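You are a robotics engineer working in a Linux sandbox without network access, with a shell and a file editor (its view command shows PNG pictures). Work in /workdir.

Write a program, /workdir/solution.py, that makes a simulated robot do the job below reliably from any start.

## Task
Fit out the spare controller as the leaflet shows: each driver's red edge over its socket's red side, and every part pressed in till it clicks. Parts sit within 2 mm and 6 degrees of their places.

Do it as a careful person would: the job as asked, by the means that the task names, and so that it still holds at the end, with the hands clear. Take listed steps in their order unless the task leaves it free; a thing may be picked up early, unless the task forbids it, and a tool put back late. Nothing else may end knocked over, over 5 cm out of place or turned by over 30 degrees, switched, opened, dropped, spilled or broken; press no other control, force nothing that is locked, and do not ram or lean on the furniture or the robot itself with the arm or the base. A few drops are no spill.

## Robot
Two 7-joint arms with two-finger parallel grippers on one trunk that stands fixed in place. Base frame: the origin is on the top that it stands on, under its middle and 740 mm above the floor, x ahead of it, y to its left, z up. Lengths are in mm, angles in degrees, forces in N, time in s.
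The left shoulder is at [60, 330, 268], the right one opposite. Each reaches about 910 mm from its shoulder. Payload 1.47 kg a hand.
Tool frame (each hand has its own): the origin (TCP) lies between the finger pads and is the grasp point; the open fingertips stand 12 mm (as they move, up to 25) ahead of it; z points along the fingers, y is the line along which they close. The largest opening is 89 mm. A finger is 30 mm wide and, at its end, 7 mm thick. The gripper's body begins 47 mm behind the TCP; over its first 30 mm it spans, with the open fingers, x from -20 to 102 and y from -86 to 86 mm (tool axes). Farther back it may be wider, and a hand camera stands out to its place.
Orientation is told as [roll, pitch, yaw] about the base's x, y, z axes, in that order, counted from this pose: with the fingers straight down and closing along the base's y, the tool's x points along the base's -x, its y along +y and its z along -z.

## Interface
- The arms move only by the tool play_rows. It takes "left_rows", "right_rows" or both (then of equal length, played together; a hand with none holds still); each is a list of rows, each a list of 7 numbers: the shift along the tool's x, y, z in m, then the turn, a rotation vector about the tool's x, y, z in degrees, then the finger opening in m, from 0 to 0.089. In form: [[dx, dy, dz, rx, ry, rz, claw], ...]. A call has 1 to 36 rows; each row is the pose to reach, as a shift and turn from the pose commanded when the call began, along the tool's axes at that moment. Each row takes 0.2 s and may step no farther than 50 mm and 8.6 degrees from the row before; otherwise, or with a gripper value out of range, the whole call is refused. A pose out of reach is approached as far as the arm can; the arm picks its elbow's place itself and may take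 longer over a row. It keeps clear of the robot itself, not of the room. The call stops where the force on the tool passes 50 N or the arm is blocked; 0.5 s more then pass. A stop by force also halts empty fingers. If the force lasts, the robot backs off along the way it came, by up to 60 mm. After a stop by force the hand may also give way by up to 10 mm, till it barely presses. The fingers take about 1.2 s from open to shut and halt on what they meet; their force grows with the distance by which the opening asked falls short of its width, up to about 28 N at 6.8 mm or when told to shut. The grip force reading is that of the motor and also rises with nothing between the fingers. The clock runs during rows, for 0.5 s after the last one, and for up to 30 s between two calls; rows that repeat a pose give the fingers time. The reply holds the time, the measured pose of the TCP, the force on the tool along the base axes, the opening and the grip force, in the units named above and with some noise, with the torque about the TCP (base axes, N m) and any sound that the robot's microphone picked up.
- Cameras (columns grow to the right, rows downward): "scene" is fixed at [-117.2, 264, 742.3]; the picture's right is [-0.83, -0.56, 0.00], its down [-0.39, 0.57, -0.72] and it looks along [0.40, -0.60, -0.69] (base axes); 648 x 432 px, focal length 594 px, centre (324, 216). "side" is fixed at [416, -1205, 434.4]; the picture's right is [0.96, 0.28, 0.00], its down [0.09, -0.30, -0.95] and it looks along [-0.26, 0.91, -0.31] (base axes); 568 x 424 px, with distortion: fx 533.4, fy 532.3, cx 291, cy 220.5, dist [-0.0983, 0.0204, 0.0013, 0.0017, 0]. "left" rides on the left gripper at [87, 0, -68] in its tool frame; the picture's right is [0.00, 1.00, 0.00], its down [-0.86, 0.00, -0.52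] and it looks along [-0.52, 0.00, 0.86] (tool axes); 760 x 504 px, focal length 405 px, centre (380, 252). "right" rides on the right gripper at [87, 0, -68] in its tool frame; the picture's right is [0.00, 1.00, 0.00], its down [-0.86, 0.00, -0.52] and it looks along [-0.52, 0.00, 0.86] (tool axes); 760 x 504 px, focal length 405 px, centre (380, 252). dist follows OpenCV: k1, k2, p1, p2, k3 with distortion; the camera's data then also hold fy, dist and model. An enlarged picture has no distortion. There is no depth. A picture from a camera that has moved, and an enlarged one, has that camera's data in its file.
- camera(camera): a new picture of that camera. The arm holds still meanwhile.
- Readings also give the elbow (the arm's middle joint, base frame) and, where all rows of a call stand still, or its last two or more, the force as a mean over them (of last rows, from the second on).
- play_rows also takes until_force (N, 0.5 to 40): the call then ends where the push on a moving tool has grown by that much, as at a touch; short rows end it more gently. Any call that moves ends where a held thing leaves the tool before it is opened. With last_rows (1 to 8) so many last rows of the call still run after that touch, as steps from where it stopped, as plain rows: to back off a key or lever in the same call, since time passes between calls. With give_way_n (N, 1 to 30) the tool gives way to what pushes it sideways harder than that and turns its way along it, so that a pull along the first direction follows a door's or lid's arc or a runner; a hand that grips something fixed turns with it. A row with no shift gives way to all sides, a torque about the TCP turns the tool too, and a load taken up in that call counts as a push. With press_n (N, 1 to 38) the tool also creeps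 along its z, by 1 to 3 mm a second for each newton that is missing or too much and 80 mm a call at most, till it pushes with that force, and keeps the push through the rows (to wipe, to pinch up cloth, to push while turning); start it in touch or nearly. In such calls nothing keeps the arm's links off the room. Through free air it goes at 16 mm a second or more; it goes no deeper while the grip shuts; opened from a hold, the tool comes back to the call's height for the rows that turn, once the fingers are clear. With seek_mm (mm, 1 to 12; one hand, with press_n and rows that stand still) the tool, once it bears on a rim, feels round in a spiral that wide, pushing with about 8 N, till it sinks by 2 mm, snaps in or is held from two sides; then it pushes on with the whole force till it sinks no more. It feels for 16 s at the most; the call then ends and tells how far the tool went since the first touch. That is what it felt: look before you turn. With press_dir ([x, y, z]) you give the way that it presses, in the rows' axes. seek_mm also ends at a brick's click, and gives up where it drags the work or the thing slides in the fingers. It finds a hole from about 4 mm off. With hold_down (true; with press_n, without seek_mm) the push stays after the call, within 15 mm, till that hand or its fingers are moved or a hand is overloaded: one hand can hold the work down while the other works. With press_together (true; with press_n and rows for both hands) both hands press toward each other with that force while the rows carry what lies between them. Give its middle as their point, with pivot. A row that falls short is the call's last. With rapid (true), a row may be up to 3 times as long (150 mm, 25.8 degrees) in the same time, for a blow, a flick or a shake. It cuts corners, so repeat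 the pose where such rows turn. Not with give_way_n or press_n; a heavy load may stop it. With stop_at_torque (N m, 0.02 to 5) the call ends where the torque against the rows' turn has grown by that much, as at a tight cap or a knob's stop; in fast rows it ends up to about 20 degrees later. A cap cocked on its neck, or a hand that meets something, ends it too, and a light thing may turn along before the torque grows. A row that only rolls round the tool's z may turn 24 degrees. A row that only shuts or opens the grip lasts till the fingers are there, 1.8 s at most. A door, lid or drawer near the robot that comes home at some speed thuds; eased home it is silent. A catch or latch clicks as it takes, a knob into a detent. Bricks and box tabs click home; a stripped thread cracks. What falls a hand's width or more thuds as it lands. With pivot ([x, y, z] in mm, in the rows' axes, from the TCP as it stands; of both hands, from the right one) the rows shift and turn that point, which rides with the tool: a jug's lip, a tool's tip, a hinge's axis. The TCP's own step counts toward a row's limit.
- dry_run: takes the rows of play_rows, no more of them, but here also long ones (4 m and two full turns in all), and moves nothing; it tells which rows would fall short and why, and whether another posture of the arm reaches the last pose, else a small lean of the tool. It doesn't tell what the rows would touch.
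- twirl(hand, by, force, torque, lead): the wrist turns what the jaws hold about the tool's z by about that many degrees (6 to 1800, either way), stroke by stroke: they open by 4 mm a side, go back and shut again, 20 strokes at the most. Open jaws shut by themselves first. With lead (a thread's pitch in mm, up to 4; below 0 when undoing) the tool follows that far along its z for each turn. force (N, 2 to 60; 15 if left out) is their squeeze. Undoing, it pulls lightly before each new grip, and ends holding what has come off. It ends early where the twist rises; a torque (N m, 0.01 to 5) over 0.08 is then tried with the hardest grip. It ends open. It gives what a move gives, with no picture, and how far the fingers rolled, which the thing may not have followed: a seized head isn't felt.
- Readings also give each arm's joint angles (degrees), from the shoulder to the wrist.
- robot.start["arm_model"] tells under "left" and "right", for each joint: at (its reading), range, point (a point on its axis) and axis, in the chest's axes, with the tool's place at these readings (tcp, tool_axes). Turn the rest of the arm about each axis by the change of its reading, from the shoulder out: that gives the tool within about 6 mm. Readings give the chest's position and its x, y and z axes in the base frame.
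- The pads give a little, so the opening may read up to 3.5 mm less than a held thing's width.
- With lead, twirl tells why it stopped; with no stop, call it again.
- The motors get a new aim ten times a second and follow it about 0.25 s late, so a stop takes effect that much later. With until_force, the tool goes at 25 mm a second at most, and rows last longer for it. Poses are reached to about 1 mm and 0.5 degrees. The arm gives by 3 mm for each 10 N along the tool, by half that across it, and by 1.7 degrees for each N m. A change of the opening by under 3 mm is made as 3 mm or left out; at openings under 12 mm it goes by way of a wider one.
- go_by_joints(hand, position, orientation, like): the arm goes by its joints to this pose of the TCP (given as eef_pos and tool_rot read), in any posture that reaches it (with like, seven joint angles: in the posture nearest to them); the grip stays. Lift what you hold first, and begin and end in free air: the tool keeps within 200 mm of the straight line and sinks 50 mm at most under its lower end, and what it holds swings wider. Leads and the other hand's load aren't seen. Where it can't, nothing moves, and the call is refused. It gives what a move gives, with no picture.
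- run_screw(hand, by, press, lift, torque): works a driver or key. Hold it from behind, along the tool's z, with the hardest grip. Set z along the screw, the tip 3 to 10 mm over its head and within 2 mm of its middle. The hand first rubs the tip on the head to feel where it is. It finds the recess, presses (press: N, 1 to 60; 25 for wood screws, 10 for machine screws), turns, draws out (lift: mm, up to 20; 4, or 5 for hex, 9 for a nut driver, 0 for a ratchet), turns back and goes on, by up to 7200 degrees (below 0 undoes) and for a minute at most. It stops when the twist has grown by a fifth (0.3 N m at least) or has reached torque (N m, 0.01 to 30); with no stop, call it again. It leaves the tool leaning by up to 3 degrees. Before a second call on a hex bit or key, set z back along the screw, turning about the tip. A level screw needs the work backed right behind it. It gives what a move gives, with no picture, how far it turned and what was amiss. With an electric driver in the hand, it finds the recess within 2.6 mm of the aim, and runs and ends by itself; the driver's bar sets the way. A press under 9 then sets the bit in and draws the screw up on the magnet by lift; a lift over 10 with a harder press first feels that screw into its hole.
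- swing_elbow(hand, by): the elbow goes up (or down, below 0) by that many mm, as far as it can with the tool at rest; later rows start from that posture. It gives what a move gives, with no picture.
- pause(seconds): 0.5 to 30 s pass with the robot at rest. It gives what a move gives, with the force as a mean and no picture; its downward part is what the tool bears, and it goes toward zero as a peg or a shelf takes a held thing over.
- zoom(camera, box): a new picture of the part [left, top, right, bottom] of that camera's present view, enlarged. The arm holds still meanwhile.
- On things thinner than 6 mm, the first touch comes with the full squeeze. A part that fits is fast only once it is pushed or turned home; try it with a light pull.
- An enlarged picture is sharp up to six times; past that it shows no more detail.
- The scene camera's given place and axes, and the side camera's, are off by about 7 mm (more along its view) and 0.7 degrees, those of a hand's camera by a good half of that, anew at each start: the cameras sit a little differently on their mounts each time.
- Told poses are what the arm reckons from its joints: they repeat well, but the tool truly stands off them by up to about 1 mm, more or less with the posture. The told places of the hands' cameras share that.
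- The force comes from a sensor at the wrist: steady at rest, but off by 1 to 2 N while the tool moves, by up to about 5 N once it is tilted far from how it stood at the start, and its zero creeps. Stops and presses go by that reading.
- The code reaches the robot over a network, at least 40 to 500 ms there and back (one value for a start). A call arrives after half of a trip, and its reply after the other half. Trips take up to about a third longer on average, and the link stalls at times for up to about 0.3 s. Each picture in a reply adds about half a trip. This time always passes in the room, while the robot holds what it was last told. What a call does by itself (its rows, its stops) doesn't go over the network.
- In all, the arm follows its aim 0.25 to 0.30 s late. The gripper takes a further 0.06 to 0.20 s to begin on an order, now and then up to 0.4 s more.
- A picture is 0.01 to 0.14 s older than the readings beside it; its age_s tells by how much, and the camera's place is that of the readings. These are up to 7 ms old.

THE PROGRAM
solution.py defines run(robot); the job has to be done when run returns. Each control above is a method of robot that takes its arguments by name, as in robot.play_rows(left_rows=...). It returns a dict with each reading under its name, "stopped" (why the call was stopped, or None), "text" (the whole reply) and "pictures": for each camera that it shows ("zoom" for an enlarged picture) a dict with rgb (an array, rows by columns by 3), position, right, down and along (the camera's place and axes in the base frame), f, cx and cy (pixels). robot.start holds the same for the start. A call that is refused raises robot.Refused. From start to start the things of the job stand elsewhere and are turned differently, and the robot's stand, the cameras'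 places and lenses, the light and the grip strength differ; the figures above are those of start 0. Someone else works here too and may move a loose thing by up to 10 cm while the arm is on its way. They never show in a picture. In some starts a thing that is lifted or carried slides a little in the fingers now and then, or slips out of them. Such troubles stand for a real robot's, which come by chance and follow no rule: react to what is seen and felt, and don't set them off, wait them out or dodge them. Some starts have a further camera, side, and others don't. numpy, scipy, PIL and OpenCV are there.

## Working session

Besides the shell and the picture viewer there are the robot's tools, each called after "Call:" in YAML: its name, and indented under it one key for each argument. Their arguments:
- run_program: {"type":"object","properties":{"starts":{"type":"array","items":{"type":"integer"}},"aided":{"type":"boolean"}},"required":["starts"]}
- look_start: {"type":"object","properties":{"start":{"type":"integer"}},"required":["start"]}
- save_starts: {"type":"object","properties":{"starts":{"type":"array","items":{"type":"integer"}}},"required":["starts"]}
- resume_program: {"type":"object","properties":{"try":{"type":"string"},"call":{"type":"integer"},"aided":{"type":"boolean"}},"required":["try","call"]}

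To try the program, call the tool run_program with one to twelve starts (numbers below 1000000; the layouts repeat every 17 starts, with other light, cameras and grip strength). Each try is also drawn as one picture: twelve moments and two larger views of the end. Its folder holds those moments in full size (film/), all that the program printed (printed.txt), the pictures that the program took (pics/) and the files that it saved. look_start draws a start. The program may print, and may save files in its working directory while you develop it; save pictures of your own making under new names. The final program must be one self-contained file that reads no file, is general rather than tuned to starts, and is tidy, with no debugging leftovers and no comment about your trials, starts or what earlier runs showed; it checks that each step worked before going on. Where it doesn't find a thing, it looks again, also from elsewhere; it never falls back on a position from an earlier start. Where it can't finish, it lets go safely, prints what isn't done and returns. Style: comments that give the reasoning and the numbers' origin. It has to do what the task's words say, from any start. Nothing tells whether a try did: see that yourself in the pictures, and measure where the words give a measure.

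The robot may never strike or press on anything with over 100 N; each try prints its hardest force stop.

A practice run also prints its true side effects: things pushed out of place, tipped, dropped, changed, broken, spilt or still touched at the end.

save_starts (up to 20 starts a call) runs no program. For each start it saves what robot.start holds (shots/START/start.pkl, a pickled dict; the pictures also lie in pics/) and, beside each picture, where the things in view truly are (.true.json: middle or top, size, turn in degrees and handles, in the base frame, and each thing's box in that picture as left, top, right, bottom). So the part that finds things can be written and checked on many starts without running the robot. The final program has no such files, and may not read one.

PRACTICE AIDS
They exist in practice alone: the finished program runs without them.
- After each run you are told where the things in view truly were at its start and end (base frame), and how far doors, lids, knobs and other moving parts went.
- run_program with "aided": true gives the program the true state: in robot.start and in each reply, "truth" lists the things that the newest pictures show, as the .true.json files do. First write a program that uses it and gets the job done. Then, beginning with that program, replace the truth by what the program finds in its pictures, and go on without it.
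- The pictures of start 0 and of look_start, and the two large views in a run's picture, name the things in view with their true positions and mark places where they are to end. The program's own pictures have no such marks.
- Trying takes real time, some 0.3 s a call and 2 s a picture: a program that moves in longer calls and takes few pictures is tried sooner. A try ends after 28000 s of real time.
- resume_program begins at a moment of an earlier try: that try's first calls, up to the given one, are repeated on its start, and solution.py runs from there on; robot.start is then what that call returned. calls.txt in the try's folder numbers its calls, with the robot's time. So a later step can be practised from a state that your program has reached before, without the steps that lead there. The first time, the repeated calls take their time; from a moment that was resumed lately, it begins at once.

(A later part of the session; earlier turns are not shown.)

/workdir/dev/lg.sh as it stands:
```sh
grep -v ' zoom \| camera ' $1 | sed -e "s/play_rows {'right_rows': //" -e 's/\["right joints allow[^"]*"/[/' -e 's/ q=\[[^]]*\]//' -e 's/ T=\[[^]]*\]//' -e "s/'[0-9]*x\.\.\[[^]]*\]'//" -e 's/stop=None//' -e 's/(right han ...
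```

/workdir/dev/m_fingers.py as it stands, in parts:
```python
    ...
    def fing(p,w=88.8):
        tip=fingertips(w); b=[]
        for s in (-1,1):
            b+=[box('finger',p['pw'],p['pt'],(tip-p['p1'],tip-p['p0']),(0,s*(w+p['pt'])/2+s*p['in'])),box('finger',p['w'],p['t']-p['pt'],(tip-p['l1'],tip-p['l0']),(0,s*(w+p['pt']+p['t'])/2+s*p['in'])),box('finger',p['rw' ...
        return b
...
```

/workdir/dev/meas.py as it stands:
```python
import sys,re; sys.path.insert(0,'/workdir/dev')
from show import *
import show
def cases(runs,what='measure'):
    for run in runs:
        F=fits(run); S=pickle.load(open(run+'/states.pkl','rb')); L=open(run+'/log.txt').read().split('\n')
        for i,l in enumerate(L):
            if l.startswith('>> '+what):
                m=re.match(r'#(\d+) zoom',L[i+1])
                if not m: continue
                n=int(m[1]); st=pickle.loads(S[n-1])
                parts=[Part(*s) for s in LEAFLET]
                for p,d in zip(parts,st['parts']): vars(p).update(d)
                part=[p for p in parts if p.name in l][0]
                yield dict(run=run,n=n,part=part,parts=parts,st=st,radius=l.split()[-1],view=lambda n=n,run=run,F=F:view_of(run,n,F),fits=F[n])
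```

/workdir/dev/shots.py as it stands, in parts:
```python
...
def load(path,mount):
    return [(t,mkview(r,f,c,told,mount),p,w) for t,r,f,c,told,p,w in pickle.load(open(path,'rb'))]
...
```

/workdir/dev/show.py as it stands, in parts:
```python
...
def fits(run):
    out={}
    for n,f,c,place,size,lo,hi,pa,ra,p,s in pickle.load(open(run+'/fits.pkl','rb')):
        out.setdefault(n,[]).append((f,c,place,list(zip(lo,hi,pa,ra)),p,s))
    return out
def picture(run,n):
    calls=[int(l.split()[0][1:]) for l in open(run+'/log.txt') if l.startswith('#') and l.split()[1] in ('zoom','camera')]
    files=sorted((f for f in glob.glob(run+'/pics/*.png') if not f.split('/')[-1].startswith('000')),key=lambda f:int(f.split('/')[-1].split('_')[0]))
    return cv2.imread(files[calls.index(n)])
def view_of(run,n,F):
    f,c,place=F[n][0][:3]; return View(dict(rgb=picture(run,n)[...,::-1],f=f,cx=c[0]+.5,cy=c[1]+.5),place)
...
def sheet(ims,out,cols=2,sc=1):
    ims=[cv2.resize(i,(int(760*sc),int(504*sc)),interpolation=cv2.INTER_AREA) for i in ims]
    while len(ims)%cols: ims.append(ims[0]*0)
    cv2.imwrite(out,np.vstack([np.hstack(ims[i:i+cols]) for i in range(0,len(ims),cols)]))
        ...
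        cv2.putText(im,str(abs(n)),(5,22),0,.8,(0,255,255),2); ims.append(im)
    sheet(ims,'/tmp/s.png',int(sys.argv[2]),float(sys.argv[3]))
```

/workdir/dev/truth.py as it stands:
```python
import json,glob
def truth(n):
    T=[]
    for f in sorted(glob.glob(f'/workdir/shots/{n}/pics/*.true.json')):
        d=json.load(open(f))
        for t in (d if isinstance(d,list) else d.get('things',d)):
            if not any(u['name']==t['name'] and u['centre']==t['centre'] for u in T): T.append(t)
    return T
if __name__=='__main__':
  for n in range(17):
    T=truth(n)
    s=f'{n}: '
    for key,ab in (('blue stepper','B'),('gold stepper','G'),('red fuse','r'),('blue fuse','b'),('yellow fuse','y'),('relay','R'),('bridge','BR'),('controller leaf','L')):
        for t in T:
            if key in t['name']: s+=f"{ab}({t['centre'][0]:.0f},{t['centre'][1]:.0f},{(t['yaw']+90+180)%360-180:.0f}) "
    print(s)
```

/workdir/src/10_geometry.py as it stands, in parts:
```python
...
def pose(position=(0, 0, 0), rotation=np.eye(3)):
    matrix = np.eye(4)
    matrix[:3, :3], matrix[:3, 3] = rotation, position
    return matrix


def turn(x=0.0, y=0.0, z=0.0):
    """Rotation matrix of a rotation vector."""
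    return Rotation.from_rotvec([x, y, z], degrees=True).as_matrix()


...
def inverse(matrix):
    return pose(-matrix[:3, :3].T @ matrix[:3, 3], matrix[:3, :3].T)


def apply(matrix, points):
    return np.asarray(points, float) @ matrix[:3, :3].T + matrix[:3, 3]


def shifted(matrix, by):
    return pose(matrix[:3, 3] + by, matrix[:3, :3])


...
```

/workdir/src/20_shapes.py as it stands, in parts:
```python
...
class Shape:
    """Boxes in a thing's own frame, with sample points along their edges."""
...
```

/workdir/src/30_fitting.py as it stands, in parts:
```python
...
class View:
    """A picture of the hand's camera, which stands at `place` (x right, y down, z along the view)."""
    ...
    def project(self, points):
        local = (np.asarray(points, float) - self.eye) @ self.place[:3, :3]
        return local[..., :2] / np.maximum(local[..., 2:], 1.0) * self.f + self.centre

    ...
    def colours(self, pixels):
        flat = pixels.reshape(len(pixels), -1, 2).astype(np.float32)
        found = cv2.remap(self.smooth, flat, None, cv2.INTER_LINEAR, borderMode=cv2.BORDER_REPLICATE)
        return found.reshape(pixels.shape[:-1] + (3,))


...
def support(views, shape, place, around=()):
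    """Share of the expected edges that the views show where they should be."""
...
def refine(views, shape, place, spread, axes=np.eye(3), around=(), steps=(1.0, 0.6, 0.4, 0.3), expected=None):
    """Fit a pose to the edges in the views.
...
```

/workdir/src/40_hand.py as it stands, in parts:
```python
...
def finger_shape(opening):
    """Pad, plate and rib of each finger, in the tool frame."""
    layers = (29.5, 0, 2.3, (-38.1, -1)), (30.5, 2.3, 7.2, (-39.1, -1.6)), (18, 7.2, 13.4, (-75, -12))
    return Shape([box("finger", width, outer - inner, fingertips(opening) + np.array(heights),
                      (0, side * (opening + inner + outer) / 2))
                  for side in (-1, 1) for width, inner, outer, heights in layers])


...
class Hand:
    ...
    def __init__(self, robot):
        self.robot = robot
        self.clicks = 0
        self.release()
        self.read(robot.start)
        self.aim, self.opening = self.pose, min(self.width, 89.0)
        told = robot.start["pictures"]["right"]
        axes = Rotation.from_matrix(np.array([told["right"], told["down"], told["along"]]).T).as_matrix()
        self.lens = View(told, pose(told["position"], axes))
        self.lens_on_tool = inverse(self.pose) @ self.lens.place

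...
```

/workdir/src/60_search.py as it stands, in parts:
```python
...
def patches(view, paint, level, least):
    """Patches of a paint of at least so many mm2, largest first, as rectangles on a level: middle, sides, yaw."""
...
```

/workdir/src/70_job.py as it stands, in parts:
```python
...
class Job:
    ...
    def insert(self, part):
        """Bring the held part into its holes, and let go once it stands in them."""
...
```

```bash
cd /workdir && cat > /tmp/t2.py <<'E'
import sys; sys.path.insert(0,'/workdir/dev')
from meas import *
runs=sorted(glob.glob('runs/020_*'))+sorted(glob.glob('runs/018_start[038]'))
runs=runs[int(sys.argv[1])::2]
for c in cases(runs):
    if c['radius']!='6': continue
    h=c['st']['hand']; held=c['st']['job']['held']; p=c['part']
    v=c['view'](); place=h['pose']@held; fing=[(finger_shape(h['width']),h['pose'])]; A=h['pose'][:3,:3]
    R=[]
    fy=[(inverse(h['pose'])@refine([v],fing[0][0],shifted(h['pose'],A[:,1]*dy),[.5,1,.5,.1,.1,.1],A,[(p.shape,place)],steps=(.6,.4,.3)))[:3,3] for dy in (0,)]
    for dx in np.arange(-4,4.1,.5):
        r=refine([v],p.shape,shifted(place,A[:,0]*dx),[1.5,.03,1.5,.1,.5,.1],A,fing,steps=(.6,.4,.3))
        R.append((support([v],p.shape,r,fing),(inverse(h['pose'])@r)[:3,3]-held[:3,3]))
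    R.sort(key=lambda r:-r[0])
    ray=A.T@(place[:3,3]-v.eye); ray/=np.linalg.norm(ray)
    alt=[r for r in R if np.linalg.norm(np.cross(r[1]-R[0][1],ray))>0.5][0]
    print(c['run'][5:],c['n'],p.name[:8],f'{R[0][0]:.2f}',R[0][1],f'alt {alt[0]:.2f}',alt[1],'fingers',*fy,h['width'])
E
python3 /tmp/t2.py 0 > /tmp/o1 & python3 /tmp/t2.py 1 > /tmp/o2; wait; cat /tmp/o1 /tmp/o2
```

```text
020_start1 31 blue dri 0.79 [ 0.16  0.   -0.06] alt 0.68 [-2.47  0.   -0.17] fingers [-0.09  0.24 -0.09] 9.9
020_start1 76 blue dri 0.88 [-0.23  0.    0.02] alt 0.74 [-2.64  0.   -0.25] fingers [ 0.01  0.33 -0.13] 9.9
020_start1 78 blue dri 0.78 [-0.66  0.    0.58] alt 0.70 [-2.91  0.   -0.01] fingers [-0.07  0.32 -0.1 ] 9.9
020_start2 31 blue dri 0.73 [-0.18 -0.   -0.06] alt 0.69 [-2.7  -0.   -0.26] fingers [-0.31  0.14  0.1 ] 9.9
020_start2 59 blue dri 0.88 [-0.09  0.   -0.21] alt 0.72 [-2.78  0.   -0.27] fingers [-0.17  0.01  0.03] 9.9
020_start2 88 blue dri 0.87 [ 0.4   0.   -0.13] alt 0.72 [-2.23  0.   -0.25] fingers [-0.14 -0.01  0.01] 9.9
020_start2 116 gold dri 0.77 [-0.4   0.   -0.39] alt 0.70 [-2.99  0.   -0.53] fingers [-0.3   0.13  0.11] 9.9
020_start2 157 gold dri 0.85 [-0.03  0.   -0.22] alt 0.67 [-2.7  0.  -0.3] fingers [-0.17 -0.01  0.  ] 9.9
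020_start2 187 red fuse 0.62 [-0.32  0.    0.82] alt 0.43 [ 2.26  0.   -0.07] fingers [-0.06 -0.24 -0.17] 19.1
020_start2 218 blue fus 0.76 [0.14 0.   0.49] alt 0.38 [-3.63  0.   -0.47] fingers [ 0.03 -0.26  0.04] 19.1
020_start2 249 yellow f 0.58 [-0.39  0.    0.43] alt 0.35 [1.52 0.   0.25] fingers [-0.01 -0.22  0.1 ] 19.1
020_start2 280 relay in 0.66 [ 0.73  0.   -0.49] alt 0.45 [-0.75  0.    0.15] fingers [-0.03 -0.31 -0.02] 22.0
020_start2 323 fan brid 0.63 [ 0.32  0.04 -0.23] alt 0.32 [ 2.33  0.03 -0.15] fingers [-0.79 -0.01  0.58] 40.0
020_start5 32 blue dri 0.65 [ 0.19  0.   -0.29] alt 0.58 [-2.76 -0.   -0.1 ] fingers [-0.05 -0.19  0.07] 10.0
020_start5 76 blue dri 0.73 [-0.01  0.   -0.09] alt 0.64 [-3.01 -0.    0.13] fingers [-0.01 -0.19  0.08] 10.0
020_start5 119 blue dri 0.69 [ 0.34  0.01 -0.13] alt 0.60 [ 2.2   0.   -0.35] fingers [ 0.06 -0.26 -0.  ] 10.0
020_start5 149 gold dri 0.74 [ 0.06 -0.   -0.25] alt 0.65 [-2.59 -0.   -0.35] fingers [ 0.02 -0.28  0.03] 10.0
020_start5 178 gold dri 0.72 [ 0.33  0.   -0.08] alt 0.61 [-2.31 -0.   -0.18] fingers [ 0.03 -0.24  0.04] 10.0
020_start5 207 red fuse 0.68 [-0.23  0.    1.06] alt 0.41 [ 2.72  0.   -0.3 ] fingers [ 0.09 -0.44  0.05] 19.2
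020_start5 238 blue fus 0.72 [-0.52  0.    0.71] alt 0.39 [1.71 0.   0.18] fingers [ 0.08 -0.46  0.05] 19.2
020_start5 281 yellow f 0.62 [-0.4   0.    0.44] alt 0.38 [1.53 0.   0.14] fingers [ 0.06 -0.4   0.08] 19.2
020_start5 313 relay in 0.68 [ 0.33  0.   -0.04] alt 0.44 [-0.4   0.   -0.12] fingers [ 0.07 -0.49  0.04] 22.1
020_start5 357 fan brid 0.59 [-0.26  0.04 -0.13] alt 0.31 [ 1.79  0.04 -0.14] fingers [-0.23 -0.36  0.27] 40.0
020_start7 31 blue dri 0.77 [-0.23 -0.01 -0.24] alt 0.63 [-3.1  -0.   -0.18] fingers [ 0.03  0.3  -0.06] 10.1
020_start7 59 blue dri 0.73 [-0.02 -0.   -0.08] alt 0.63 [-2.59 -0.   -0.28] fingers [-0.01  0.37 -0.03] 10.1
020_start7 87 blue dri 0.70 [ 0.05 -0.    0.02] alt 0.61 [-2.48 -0.   -0.17] fingers [-0.04  0.37 -0.02] 10.1
020_start7 116 gold dri 0.69 [-0.12  0.   -0.21] alt 0.60 [-2.6  -0.   -0.47] fingers [ 0.01  0.22 -0.04] 10.1
020_start7 143 gold dri 0.69 [ 0.01  0.   -0.22] alt 0.57 [-2.66  0.   -0.29] fingers [-0.02  0.2  -0.02] 10.1
020_start7 184 red fuse 0.61 [-1.26  0.    0.85] alt 0.36 [-4.42 -0.   -0.58] fingers [0.07 0.41 0.02] 19.1
020_start7 216 blue fus 0.60 [-0.31  0.    1.16] alt 0.35 [ 2.83 -0.   -0.2 ] fingers [ 0.05  0.35 -0.01] 19.1
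020_start7 247 yellow f 0.61 [ 0.   -0.    1.06] alt 0.33 [ 2.09 -0.    0.3 ] fingers [0.02 0.32 0.04] 19.1
020_start7 276 relay in 0.65 [-0.12 -0.    0.22] alt 0.39 [-1.37 -0.   -0.02] fingers [0.03 0.31 0.  ] 21.8
020_start7 319 fan brid 0.52 [-0.05  0.01 -0.08] alt 0.26 [-1.87  0.01 -0.08] fingers [-0.26  0.42  0.25] 40.2
020_start7 336 fan brid 0.56 [ 0.16 -0.01 -0.3 ] alt 0.27 [ 2.29 -0.01 -0.29] fingers [-0.21  0.44  0.23] 40.2
018_start0 31 blue dri 0.90 [-0.4   0.   -0.45] alt 0.76 [-3.5  -0.   -0.14] fingers [ 0.04 -0.17 -0.12] 9.9
018_start0 75 blue dri 0.85 [-0.16 -0.   -0.56] alt 0.78 [-3.01 -0.   -0.52] fingers [ 0.05 -0.29 -0.15] 9.9
018_start0 119 blue dri 0.81 [-0.43  0.   -0.31] alt 0.69 [-3.26  0.   -0.27] fingers [-0.08 -0.33 -0.07] 9.9
018_start0 148 gold dri 0.78 [0.44 0.   1.14] alt 0.65 [2.42 0.   0.8 ] fingers [ 0.04 -0.22  0.03] 9.9
018_start0 188 gold dri 0.74 [ 0.07  0.   -0.09] alt 0.59 [-2.6   0.   -0.18] fingers [-0.02 -0.26 -0.09] 9.9
018_start0 215 red fuse 0.65 [ 0.85 -0.    1.2 ] alt 0.37 [2.65 0.   0.07] fingers [ 0.12 -0.41 -0.06] 19.2
018_start0 243 blue fus 0.62 [-0.74  0.    1.23] alt 0.38 [1.64 0.   0.08] fingers [ 0.06 -0.39  0.07] 19.2
018_start0 245 blue fus 0.73 [-0.85 -0.    0.79] alt 0.42 [-0.87 -0.   -0.29] fingers [-0.02 -0.37 -0.01] 19.2
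018_start0 274 yellow f 0.63 [0.18 0.   1.14] alt 0.39 [ 2.74 -0.   -0.25] fingers [ 0.09 -0.41  0.02] 19.2
018_start8 32 blue dri 0.80 [ 0.34 -0.   -0.32] alt 0.70 [-2.1   0.   -0.61] fingers [-0.12  0.07  0.13] 9.9
018_start8 73 blue dri 0.68 [ 0.17 -0.   -0.02] alt 0.64 [ 2.24 -0.   -0.48] fingers [-0.1  -0.13  0.1 ] 9.9
018_start8 101 blue dri 0.84 [ 0.53 -0.   -0.42] alt 0.75 [-2.19 -0.   -0.45] fingers [-0.11  0.06  0.16] 9.9
018_start8 128 gold dri 0.88 [ 0.47 -0.   -0.  ] alt 0.70 [-2.06 -0.   -0.21] fingers [-0.15  0.05  0.2 ] 9.9
018_start8 155 gold dri 0.86 [ 0.3   0.   -0.21] alt 0.72 [-2.28  0.   -0.37] fingers [-0.15  0.06  0.19] 9.9
018_start8 183 red fuse 0.73 [-1.13 -0.    1.16] alt 0.41 [1.15 0.   0.33] fingers [ 0.02  0.28 -0.12] 19.1
018_start8 223 blue fus 0.73 [ 0.95 -0.    1.44] alt 0.48 [-0.9  -0.    0.52] fingers [ 0.01  0.42 -0.  ] 19.1
018_start8 266 yellow f 0.69 [0.18 0.   0.36] alt 0.43 [-3.28 -0.   -0.04] fingers [ 0.03  0.27 -0.03] 19.1
018_start8 296 relay in 0.74 [-0.53 -0.    0.06] alt 0.54 [-1.96  0.    0.51] fingers [-0.07  0.4   0.17] 22.1
018_start8 338 fan brid 0.59 [-0.26 -0.01 -0.16] alt 0.28 [ 2.01 -0.01 -0.15] fingers [-0.18  0.38  0.24] 40.0
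020_start10 44 blue dri 0.78 [ 0.39 -0.   -0.13] alt 0.72 [-2.09 -0.   -0.36] fingers [-0.01  0.09  0.06] 9.9
020_start10 73 blue dri 0.81 [ 0.74 -0.01  0.82] alt 0.72 [-1.42 -0.    0.78] fingers [0.01 0.2  0.09] 9.9
020_start10 114 blue dri 0.91 [ 0.01 -0.   -0.05] alt 0.73 [-2.61 -0.   -0.18] fingers [-0.01  0.3   0.1 ] 9.9
020_start10 159 gold dri 0.83 [ 0.36 -0.    0.05] alt 0.75 [-2.22 -0.   -0.1 ] fingers [0.02 0.07 0.08] 9.9
020_start4 31 blue dri 0.78 [ 0.28  0.   -0.49] alt 0.69 [-2.43 -0.   -0.52] fingers [-0.08  0.2   0.15] 9.9
020_start4 81 blue dri 0.82 [ 0.23 -0.   -0.02] alt 0.70 [-2.01 -0.   -0.48] fingers [-0.07  0.16  0.15] 9.9
020_start4 110 blue dri 0.86 [-0.26  0.   -0.07] alt 0.73 [-2.55  0.   -0.48] fingers [-0.07  0.2   0.14] 9.9
020_start4 152 gold dri 0.84 [ 0.19 -0.   -0.11] alt 0.72 [-2.36 -0.   -0.29] fingers [-0.03  0.22  0.1 ] 9.9
020_start4 181 gold dri 0.89 [ 0.25 -0.   -0.48] alt 0.71 [-2.5  -0.   -0.47] fingers [-0.09  0.18  0.15] 9.9
020_start4 210 red fuse 0.65 [-0.93 -0.    1.37] alt 0.38 [1.68 0.   0.22] fingers [-0.01  0.42  0.03] 19.2
020_start4 240 blue fus 0.68 [-0.3  -0.    0.66] alt 0.41 [ 1.39 -0.    0.41] fingers [0.03 0.01 0.06] 19.2
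020_start4 270 yellow f 0.63 [-0.47  0.    0.28] alt 0.33 [1.74 0.   0.1 ] fingers [-0.02  0.3   0.08] 19.2
020_start4 300 relay in 0.76 [ 0.06 -0.   -0.11] alt 0.53 [-0.74 -0.   -0.26] fingers [-0.07  0.07  0.16] 22.0
020_start4 343 fan brid 0.51 [-0.17 -0.04 -0.32] alt 0.23 [-1.43  0.01  0.25] fingers [-0.37  0.39  0.43] 40.0
020_start6 31 blue dri 0.73 [ 0.19  0.   -0.09] alt 0.62 [-2.6  0.  -0.1] fingers [-0.04  0.05  0.03] 10.0
020_start6 60 blue dri 0.76 [ 0.33  0.01 -0.16] alt 0.64 [-2.58  0.   -0.07] fingers [0.02 0.05 0.01] 10.0
020_start6 89 blue dri 0.75 [-0.    0.   -0.74] alt 0.61 [-3.14  0.   -0.41] fingers [0.   0.04 0.05] 10.0
020_start6 131 gold dri 0.79 [ 0.16  0.   -0.24] alt 0.62 [-2.87  0.   -0.  ] fingers [0.02 0.05 0.03] 10.0
020_start6 172 gold dri 0.75 [ 0.02  0.   -0.08] alt 0.61 [-2.72  0.   -0.1 ] fingers [0.01 0.06 0.03] 10.0
020_start6 200 red fuse 0.75 [-0.95  0.    1.36] alt 0.46 [-3.46 -0.   -0.97] fingers [ 0.08  0.24 -0.02] 19.2
020_start6 230 blue fus 0.73 [-0.43 -0.    0.66] alt 0.44 [-3.66 -0.   -0.76] fingers [ 0.06  0.22 -0.04] 19.2
020_start6 259 yellow f 0.63 [-0.84 -0.    0.4 ] alt 0.36 [3.94 0.   0.39] fingers [0.04 0.21 0.02] 19.2
020_start6 288 relay in 0.63 [-0.   -0.   -0.01] alt 0.48 [-1.29 -0.    0.46] fingers [0.02 0.28 0.05] 22.1
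020_start6 331 fan brid 0.58 [-0.11  0.05  0.15] alt 0.27 [ 2.15  0.02 -0.12] fingers [-0.28  0.27  0.4 ] 40.0
020_start9 31 blue dri 0.68 [-0.2   0.   -0.07] alt 0.56 [-3.17  0.    0.11] fingers [-0.14  0.27  0.09] 10.1
020_start9 60 blue dri 0.71 [-0.02  0.01 -0.26] alt 0.63 [-2.44  0.   -0.61] fingers [ 0.02 -0.04  0.05] 10.1
020_start9 102 blue dri 0.73 [-0.28  0.    0.04] alt 0.62 [-2.88  0.   -0.12] fingers [0.06 0.31 0.05] 10.1
018_start3 55 blue dri 0.72 [ 0.32 -0.   -0.28] alt 0.59 [-2.08 -0.   -0.61] fingers [-0.08  0.22  0.07] 10.0
018_start3 82 blue dri 0.77 [0.44 0.   0.03] alt 0.63 [-2.28 -0.   -0.03] fingers [-0.09  0.13  0.1 ] 10.0
018_start3 122 blue dri 0.73 [ 0.04 -0.01 -0.43] alt 0.63 [-2.76 -0.   -0.39] fingers [-0.01  0.21  0.06] 10.0
018_start3 162 gold dri 0.72 [-0.11 -0.01 -0.33] alt 0.61 [-2.8 -0.  -0.4] fingers [0.02 0.23 0.01] 10.0
018_start3 204 gold dri 0.74 [ 0.35 -0.    0.06] alt 0.59 [ 3.17  0.   -0.01] fingers [0.02 0.22 0.02] 10.0
018_start3 232 red fuse 0.73 [-0.67 -0.    1.33] alt 0.44 [1.22 0.   0.81] fingers [0.03 0.43 0.04] 19.2
018_start3 272 blue fus 0.71 [ 0.04 -0.    0.81] alt 0.39 [1.98 0.   0.41] fingers [0.03 0.39 0.08] 19.2
018_start3 301 yellow f 0.67 [-0.25 -0.    0.46] alt 0.39 [ 1.92 -0.   -0.1 ] fingers [ 0.08  0.46 -0.  ] 19.2
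018_start3 329 relay in 0.72 [ 0.23 -0.   -0.04] alt 0.48 [-0.65 -0.   -0.  ] fingers [0.03 0.37 0.06] 21.9
018_start3 344 relay in 0.72 [ 0.66 -0.   -0.8 ] alt 0.49 [-0.73  0.   -0.06] fingers [0.04 0.37 0.05] 21.9
```

```bash
cd /workdir && cat > /tmp/t3.py <<'E'
import sys; sys.path.insert(0,'/workdir/dev')
from meas import *
runs=sorted(glob.glob('runs/020_*'))+sorted(glob.glob('runs/018_start[038]'))
def one(w,side):
    s=finger_shape(w); return Shape([(l,h,'finger',0) for l,h in list(zip(s.low,s.high))[3*side:3*side+3]])
for run in runs:
    out=[]
    F=fits(run); S=pickle.load(open(run+'/states.pkl','rb'))
    h=pickle.loads(S[6])['hand']; v=view_of(run,5,F); P=F[5][0][4]; A=P[:3,:3]
    out.append(['cal']+[round((inverse(P)@refine([v],one(89,s),P,[.05,1,.05,.01,.01,.01],A,steps=(.8,.6,.4)))[1,3],2) for s in (0,1)])
    seen=set()
    for c in cases([run]):
        p=c['part']
        if c['radius']!='6' or p.kind.width in seen: continue
        seen.add(p.kind.width)
        h=c['st']['hand']; held=c['st']['job']['held']
        v=c['view'](); place=h['pose']@held; A=h['pose'][:3,:3]
        out.append([p.kind.width]+[round((inverse(h['pose'])@refine([v],one(h['width'],s),h['pose'],[.05,1,.05,.01,.01,.01],A,[(p.shape,place)],steps=(.8,.6,.4,.3)))[1,3],2) for s in (0,1)])
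    print(run[5:],*[f'{a}: {b:.2f} {c:.2f} mid {(b+c)/2:.2f} |' for a,b,c in out])
E
python3 /tmp/t3.py
```

```text
020_start1 cal: 0.01 -0.00 mid 0.01 | 9.9: 0.31 -0.55 mid -0.12 |
020_start10 cal: 0.19 -0.18 mid 0.01 | 9.9: 0.28 -0.80 mid -0.26 |
020_start2 cal: 0.07 -0.07 mid 0.00 | 9.9: 0.68 -0.35 mid 0.17 | 19.2: 0.72 -0.29 mid 0.21 | 22.0: 0.72 -0.35 mid 0.18 | 40.0: 0.56 -0.39 mid 0.09 |
020_start4 cal: 0.18 -0.19 mid -0.01 | 9.9: 0.48 -0.59 mid -0.05 | 19.2: 0.65 -0.55 mid 0.05 | 22.0: 0.64 -0.62 mid 0.01 | 40.0: 0.54 -0.60 mid -0.03 |
020_start5 cal: 0.14 -0.14 mid 0.00 | 9.9: 0.60 -0.48 mid 0.06 | 19.2: 0.48 -0.43 mid 0.02 | 22.0: 0.71 -0.49 mid 0.11 | 40.0: 0.59 -0.47 mid 0.06 |
020_start6 cal: 0.13 -0.15 mid -0.01 | 9.9: 0.08 -0.77 mid -0.35 | 19.2: 0.52 -0.55 mid -0.02 | 22.0: 0.51 -0.76 mid -0.12 | 40.0: 0.43 -0.55 mid -0.06 |
020_start7 cal: 0.08 -0.08 mid 0.00 | 9.9: 0.55 -0.78 mid -0.11 | 19.2: 0.45 -0.43 mid 0.01 | 22.0: 0.32 -0.61 mid -0.14 | 40.0: 0.52 -0.67 mid -0.08 |
020_start9 cal: 0.11 -0.11 mid 0.00 | 9.9: 0.66 -0.69 mid -0.01 |
018_start0 cal: 0.12 -0.13 mid -0.01 | 9.9: 0.67 -0.48 mid 0.10 | 19.2: 0.71 -0.41 mid 0.15 |
018_start3 cal: 0.15 -0.15 mid 0.00 | 9.9: 0.55 -0.68 mid -0.07 | 19.2: 0.58 -0.43 mid 0.07 | 22.0: 0.45 -0.59 mid -0.07 |
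018_start8 cal: 0.13 -0.14 mid -0.01 | 9.9: 0.43 -0.70 mid -0.13 | 19.2: 0.47 -0.47 mid 0.00 | 22.0: 0.55 -0.75 mid -0.10 | 40.0: 0.46 -0.57 mid -0.05 |
```

```bash
cd /workdir && sh dev/lg.sh runs/020_start10/log.txt 150 | sed -n '9,52p' | grep -v dry; python3 dev/truth.py | sed -n '1,60p' | cut -c1-220 | head -40; grep -n "camera right" runs/020_start10/log.txt
```

```text
>> survey
#7 } t=15.5 p=[385.4, -380.1, 264.9] r=[0.1, -0.1, 179.8] F=[-0.2, -0.1, 0.0] w=88.7 g=0.0  []
#8 } t=17.6 p=[385.4, -380.1, 264.8] r=[0.1, -0.1, -179.7] F=[0.0, 0.1, 0.0] w=0.0 g=22.8  []
   locate pic10 n=112 g=6 r=12 -> [ 273.3  -406.75   20.3 ][  0.27  -0.39 -17.71] s=0.13 d=[9.72 6.71 0.3 ] cpu=2.1
#12 } t=22.8 p=[350.4, -540.5, 219.0] r=[-0.1, 0.0, -179.9] F=[-0.2, 0.2, -0.1] w=0.0 g=22.5  []
#13 } t=23.8 p=[350.6, -540.0, 219.2] r=[0.0, 0.0, -179.8] F=[-0.2, 0.1, -0.1] w=0.0 g=22.7  []
   locate pic15 n=112 g=6 r=12 -> [ 274.6  -406.31   19.83][-0.34  0.29  0.34] s=0.67 d=[ 3.3   2.47 -0.17] cpu=2.2
   locate pic16 n=27 g=36 r=10 -> [ 249.58 -246.14   10.26][ 0.01 -0.01  3.03] s=0.94 d=[ 1.45 -0.08  0.26] cpu=1.2
   locate pic17 n=27 g=36 r=10 -> [ 145.6  -251.37   10.03][0.06 0.03 3.04] s=0.97 d=[ 2.02 -0.32  0.03] cpu=1.2
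   locate pic18 n=27 g=36 r=10 -> [ 172.2  -644.15   10.87][ -0.    -0.01 -36.6 ] s=0.15 d=[5.94 2.47 0.87] cpu=1.2
   locate pic19 n=27 g=36 r=10 -> [ 143.12 -201.66   10.2 ][0.07 0.04 3.09] s=0.96 d=[1.69 0.28 0.2 ] cpu=1.4
   locate pic20 n=27 g=36 r=10 -> [ 197.66 -248.79   10.17][0.03 0.03 3.05] s=0.97 d=[2.42 0.09 0.17] cpu=1.2
   locate pic21 n=1 g=18 r=10 -> [ 289.61 -585.56   12.74][ 0.01 -0.09 26.24] s=0.88 d=[-0.13  0.04  0.04] cpu=0.2
   locate pic22 n=2 g=18 r=10 -> [ 249.09 -605.81   12.67][-0.02  0.07 26.05] s=0.93 d=[ 0.56  0.35 -0.03] cpu=0.2
   locate pic23 n=2 g=18 r=10 -> [ 167.03 -646.34   12.68][-0.04  0.04 26.44] s=0.90 d=[ 0.71  0.26 -0.02] cpu=0.2
   locate pic24 n=2 g=18 r=10 -> [ 208.1  -626.06   12.68][-0.02  0.04 26.08] s=0.87 d=[ 0.45  0.42 -0.02] cpu=0.2
#26 } t=40.4 p=[350.0, -209.1, 220.4] r=[0.0, -0.1, -179.8] F=[0.0, 0.0, -0.1] w=0.0 g=22.3  []
#27 } t=41.4 p=[350.1, -209.5, 220.3] r=[0.0, -0.1, -179.8] F=[0.0, 0.0, -0.1] w=0.0 g=22.6  []
#30 } t=44.8 p=[440.5, -380.3, 289.4] r=[-0.1, -0.1, -179.8] F=[-0.1, 0.0, 0.0] w=0.0 g=22.5  []
#31 } t=45.7 p=[440.5, -380.1, 289.5] r=[0.0, -0.1, -179.8] F=[-0.2, 0.1, 0.1] w=0.0 g=22.7  []
   locate pic33 n=27 g=36 r=10 -> [ 194.7  -198.94    9.5 ][0.07 0.09 3.04] s=0.86 d=[ 1.49  0.68 -0.5 ] cpu=1.1
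<< survey None 
>> make_way
<< make_way None 
>> pick blue driver in socket X
#34 } t=49.5 p=[440.5, -380.1, 289.5] r=[0.0, -0.1, -179.8] F=[-0.1, 0.1, 0.0] w=24.1 g=0.0  []
#36 } t=52.5 p=[249.6, -246.5, 73.6] r=[0.1, 0.1, -176.7] F=[-0.1, 0.0, 0.2] w=24.1 g=0.0  []
   locate pic37 n=27 g=3 r=9 -> [ 251.1  -245.47    9.91][0.11 0.02 2.95] s=0.95 d=[ 1.52  0.68 -0.09] cpu=0.2
#38 } t=54.0 p=[251.6, -245.4, 57.2] r=[0.1, 0.1, -176.8] F=[0.0, 0.1, 0.1] w=24.1 g=0.1  []
#39 , 'until_force': 5} t=55.6 p=[251.4, -245.1, 40.8] r=[0.0, 0.1, -176.7] F=[0.0, 0.3, 0.2] w=24.1 g=0.1  []
#40 } t=57.1 p=[251.5, -245.1, 40.9] r=[0.0, 0.1, -176.7] F=[0.0, 0.2, 0.1] w=9.9 g=28.2  []
#41 } t=58.9 p=[251.4, -245.3, 52.4] r=[0.0, 0.1, -176.8] F=[0.1, 0.0, -0.2] w=9.9 g=27.7  []
<< pick None held [-0.47  0.   30.99][180.  -0.   0.]
>> insert blue driver in socket X
#43 } t=62.0 p=[276.1, -347.8, 69.5] r=[0.0, 0.0, -179.3] F=[-0.1, 0.1, 0.1] w=9.9 g=28.1  []
>> hover blue driver in socket X
>> measure blue driver in socket X 6
   locate pic44 n=27 g=1 r=6 -> [ 276.02 -347.28   38.65][-0.06  0.08  0.69] s=0.74 d=[0.39 0.52 0.14] cpu=0.1
0: B(137,-131,0) B(188,-80,0) B(241,-130,0) G(189,-130,0) G(136,-81,0) r(283,-473,-18) b(195,-444,-18) y(239,-458,-18) R(326,-487,-18) BR(391,-396,-1) 
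1: B(232,-239,4) B(281,-186,4) B(336,-232,4) G(284,-236,4) G(229,-190,4) r(375,-568,17) b(287,-595,17) y(331,-581,17) R(419,-555,17) BR(377,-378,30) L(588,-387,-5) 
2: B(181,-239,-6) B(238,-195,-6) B(284,-251,-6) G(232,-245,-6) G(186,-190,-6) r(304,-584,-23) b(219,-548,-23) y(261,-566,-23) R(346,-602,-23) BR(369,-406,3) L(539,-379,8) 
3: B(241,-240,-10) B(301,-199,-10) B(343,-258,-10) G(292,-249,-10) G(250,-190,-10) r(171,-607,-14) b(81,-584,-14) y(126,-596,-14) R(215,-618,-14) BR(314,-430,-18) 
4: B(193,-248,-5) B(249,-203,-5) B(297,-257,-5) G(245,-252,-5) G(198,-198,-5) r(336,-573,-2) b(244,-569,-2) y(290,-571,-2) R(382,-575,-2) BR(375,-411,-9) 
5: B(134,-230,-11) B(194,-191,-11) B(236,-250,-11) G(185,-240,-11) G(143,-181,-11) r(234,-578,4) b(142,-585,4) y(188,-582,4) R(280,-575,4) BR(342,-405,0) 
6: B(284,-258,-1) B(337,-209,-1) B(388,-260,-1) G(336,-259,-1) G(285,-208,-1) r(207,-599,-1) b(115,-597,-1) y(161,-598,-1) R(253,-600,-1) BR(366,-442,-31) 
7: B(180,-141,-11) B(241,-102,-11) B(282,-161,-11) G(231,-151,-11) G(189,-92,-11) r(307,-525,-24) b(223,-487,-24) y(265,-506,-24) R(349,-544,-24) BR(331,-320,2) 
8: B(139,-252,-8) B(197,-209,-8) B(242,-266,-8) G(190,-259,-8) G(146,-202,-8) r(182,-569,10) b(92,-585,10) y(137,-577,10) R(228,-561,10) BR(383,-342,-27) 
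9: B(254,-244,5) B(302,-189,5) B(358,-235,5) G(306,-239,5) G(250,-194,5) r(341,-579,26) b(258,-619,26) y(299,-599,26) R(382,-559,26) BR(372,-414,11) 
10: B(148,-250,3) B(197,-198,3) B(252,-245,3) G(200,-248,3) G(145,-200,3) r(249,-606,26) b(166,-646,26) y(207,-626,26) R(290,-586,26) BR(312,-438,-18) 
11: B(237,-239,-13) B(299,-202,-13) B(338,-262,-13) G(287,-250,-13) G(248,-190,-13) r(343,-568,17) b(255,-596,17) y(299,-582,17) R(387,-555,17) BR(353,-401,-4) 
12: B(182,-256,13) B(222,-196,13) B(284,-233,13) G(233,-244,13) G(171,-207,13) r(262,-615,9) b(171,-630,9) y(216,-623,9) R(307,-608,9) BR(361,-401,13) 
13: B(266,-244,-8) B(325,-202,-8) B(369,-259,-8) G(318,-251,-8) G(273,-195,-8) r(279,-589,-19) b(192,-559,-19) y(236,-574,-19) R(323,-604,-19) BR(377,-396,13) 
14: B(141,-159,8) B(185,-103,8) B(244,-145,8) G(192,-152,8) G(134,-110,8) r(283,-516,-25) b(199,-477,-25) y(241,-497,-25) R(325,-535,-25) BR(352,-299,-2) L(558,-315,16) 
15: B(177,-263,-7) B(235,-219,-7) B(280,-275,-7) G(229,-269,-7) G(183,-213,-7) r(203,-611,-8) b(112,-598,-8) y(157,-605,-8) R(248,-618,-8) BR(347,-493,-17) 
16: B(138,-142,-10) B(198,-102,-10) B(241,-160,-10) G(189,-151,-10) G(147,-93,-10) r(313,-465,20) b(226,-497,20) y(270,-481,20) R(356,-450,20) BR(358,-294,11) L(561,-298,5) 
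6:#5 camera right
14:#9 camera right
20:#14 camera right
44:#28 camera right
48:#32 camera right
```

```bash
cd /workdir && cat > /tmp/t4.py <<'E'
import sys; sys.path.insert(0,'/workdir/dev')
from meas import *
run='runs/020_start10'
S=pickle.load(open(run+'/states.pkl','rb'))
ims=[]
for n in (9,14,28,32):
    st=pickle.loads(S[n]); h=st['hand']; f,c,size=st['lens']
    v=View(dict(rgb=picture(run,n)[...,::-1],f=f,cx=c[0]+.5,cy=c[1]+.5),h['pose']@h['lens_on_tool'])
    print(n,[(m,np.round(s),round(y)) for m,s,y in patches(v,'orange',31.8,100)])
    print('  green',[(m,np.round(s),round(y)) for m,s,y in patches(v,'green',11.5,300)])
    px=v.project(apply(pose([312,-438,7],turn(z=-18)),[[18,y,24.8] for y in (-88,-60,-30,30,60,88)]))
    col=v.colours(px[None])[0]; g=np.median(v.smooth[100:300].reshape(-1,3),axis=0)
    print(cv2.cvtColor((col/g)[None].astype(np.float32),cv2.COLOR_RGB2HSV)[0].T,g)
    ims.append(v.rgb[...,::-1])
sheet(ims,'/tmp/s.png',2,.8)
E
python3 /tmp/t4.py; ls shots | wc -l; ls shots
```

```text
9 [(array([ 320.49, -400.62,   31.8 ]), array([ 47., 102.]), -17), (array([ 293.39, -490.33,   31.8 ]), array([46., 80.]), -16), (array([ 470.36, -414.04,   31.8 ]), array([ 8., 32.]), 0)]
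  green [(array([ 237.28, -403.86,   11.5 ]), array([ 87., 172.]), -18), (array([ 233.4 , -123.33,   11.5 ]), array([47., 48.]), 0)]
[[24.8  24.93 23.99 24.66 24.25 24.04]
 [ 0.79  0.77  0.73  0.73  0.73  0.72]
 [ 1.18  1.2   1.    1.22  1.16  0.98]] [117.66 113.76 101.45]
14 [(array([ 309.66, -440.03,   31.8 ]), array([ 48., 183.]), -18)]
  green [(array([ 243.32, -407.52,   11.5 ]), array([108., 149.]), -1)]
[[25.78 25.68 25.39 25.16 25.72 23.34]
 [ 0.73  0.71  0.74  0.7   0.72  0.34]
 [ 1.51  1.51  1.3   1.33  1.31  1.03]] [121.78 114.35 101.55]
28 [(array([ 327.96, -383.72,   31.8 ]), array([44., 96.]), -18), (array([ 287.22, -472.57,   31.8 ]), array([17., 37.]), -64)]
  green [(array([ 247.81, -405.82,   11.5 ]), array([112., 150.]), 0), (array([ 234.72, -116.76,   11.5 ]), array([47., 47.]), 1)]
[[ 26.22  70.18 280.86  28.47  28.39  28.22]
 [  0.97   0.05   0.03   0.83   0.82   0.82]
 [  0.51   0.16   0.14   1.2    1.22   1.19]] [136.01 123.32 111.15]
32 [(array([ 310.5 , -439.42,   31.8 ]), array([ 48., 183.]), -17)]
  green [(array([ 237.48, -402.73,   11.5 ]), array([ 84., 171.]), -18), (array([ 517.86, -260.89,   11.5 ]), array([ 25., 122.]), 0), (array([ 234.72, -121.48,   11.5 ]), array([47., 48.]), 1)]
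[[24.93 24.81 23.77 23.86 24.36 24.14]
 [ 0.78  0.77  0.74  0.72  0.75  0.73]
 [ 1.34  1.36  1.14  1.29  1.21  1.16]] [122.5  119.58 105.85]
17
0
1
10
11
12
13
14
15
16
2
3
4
5
6
7
8
9
```

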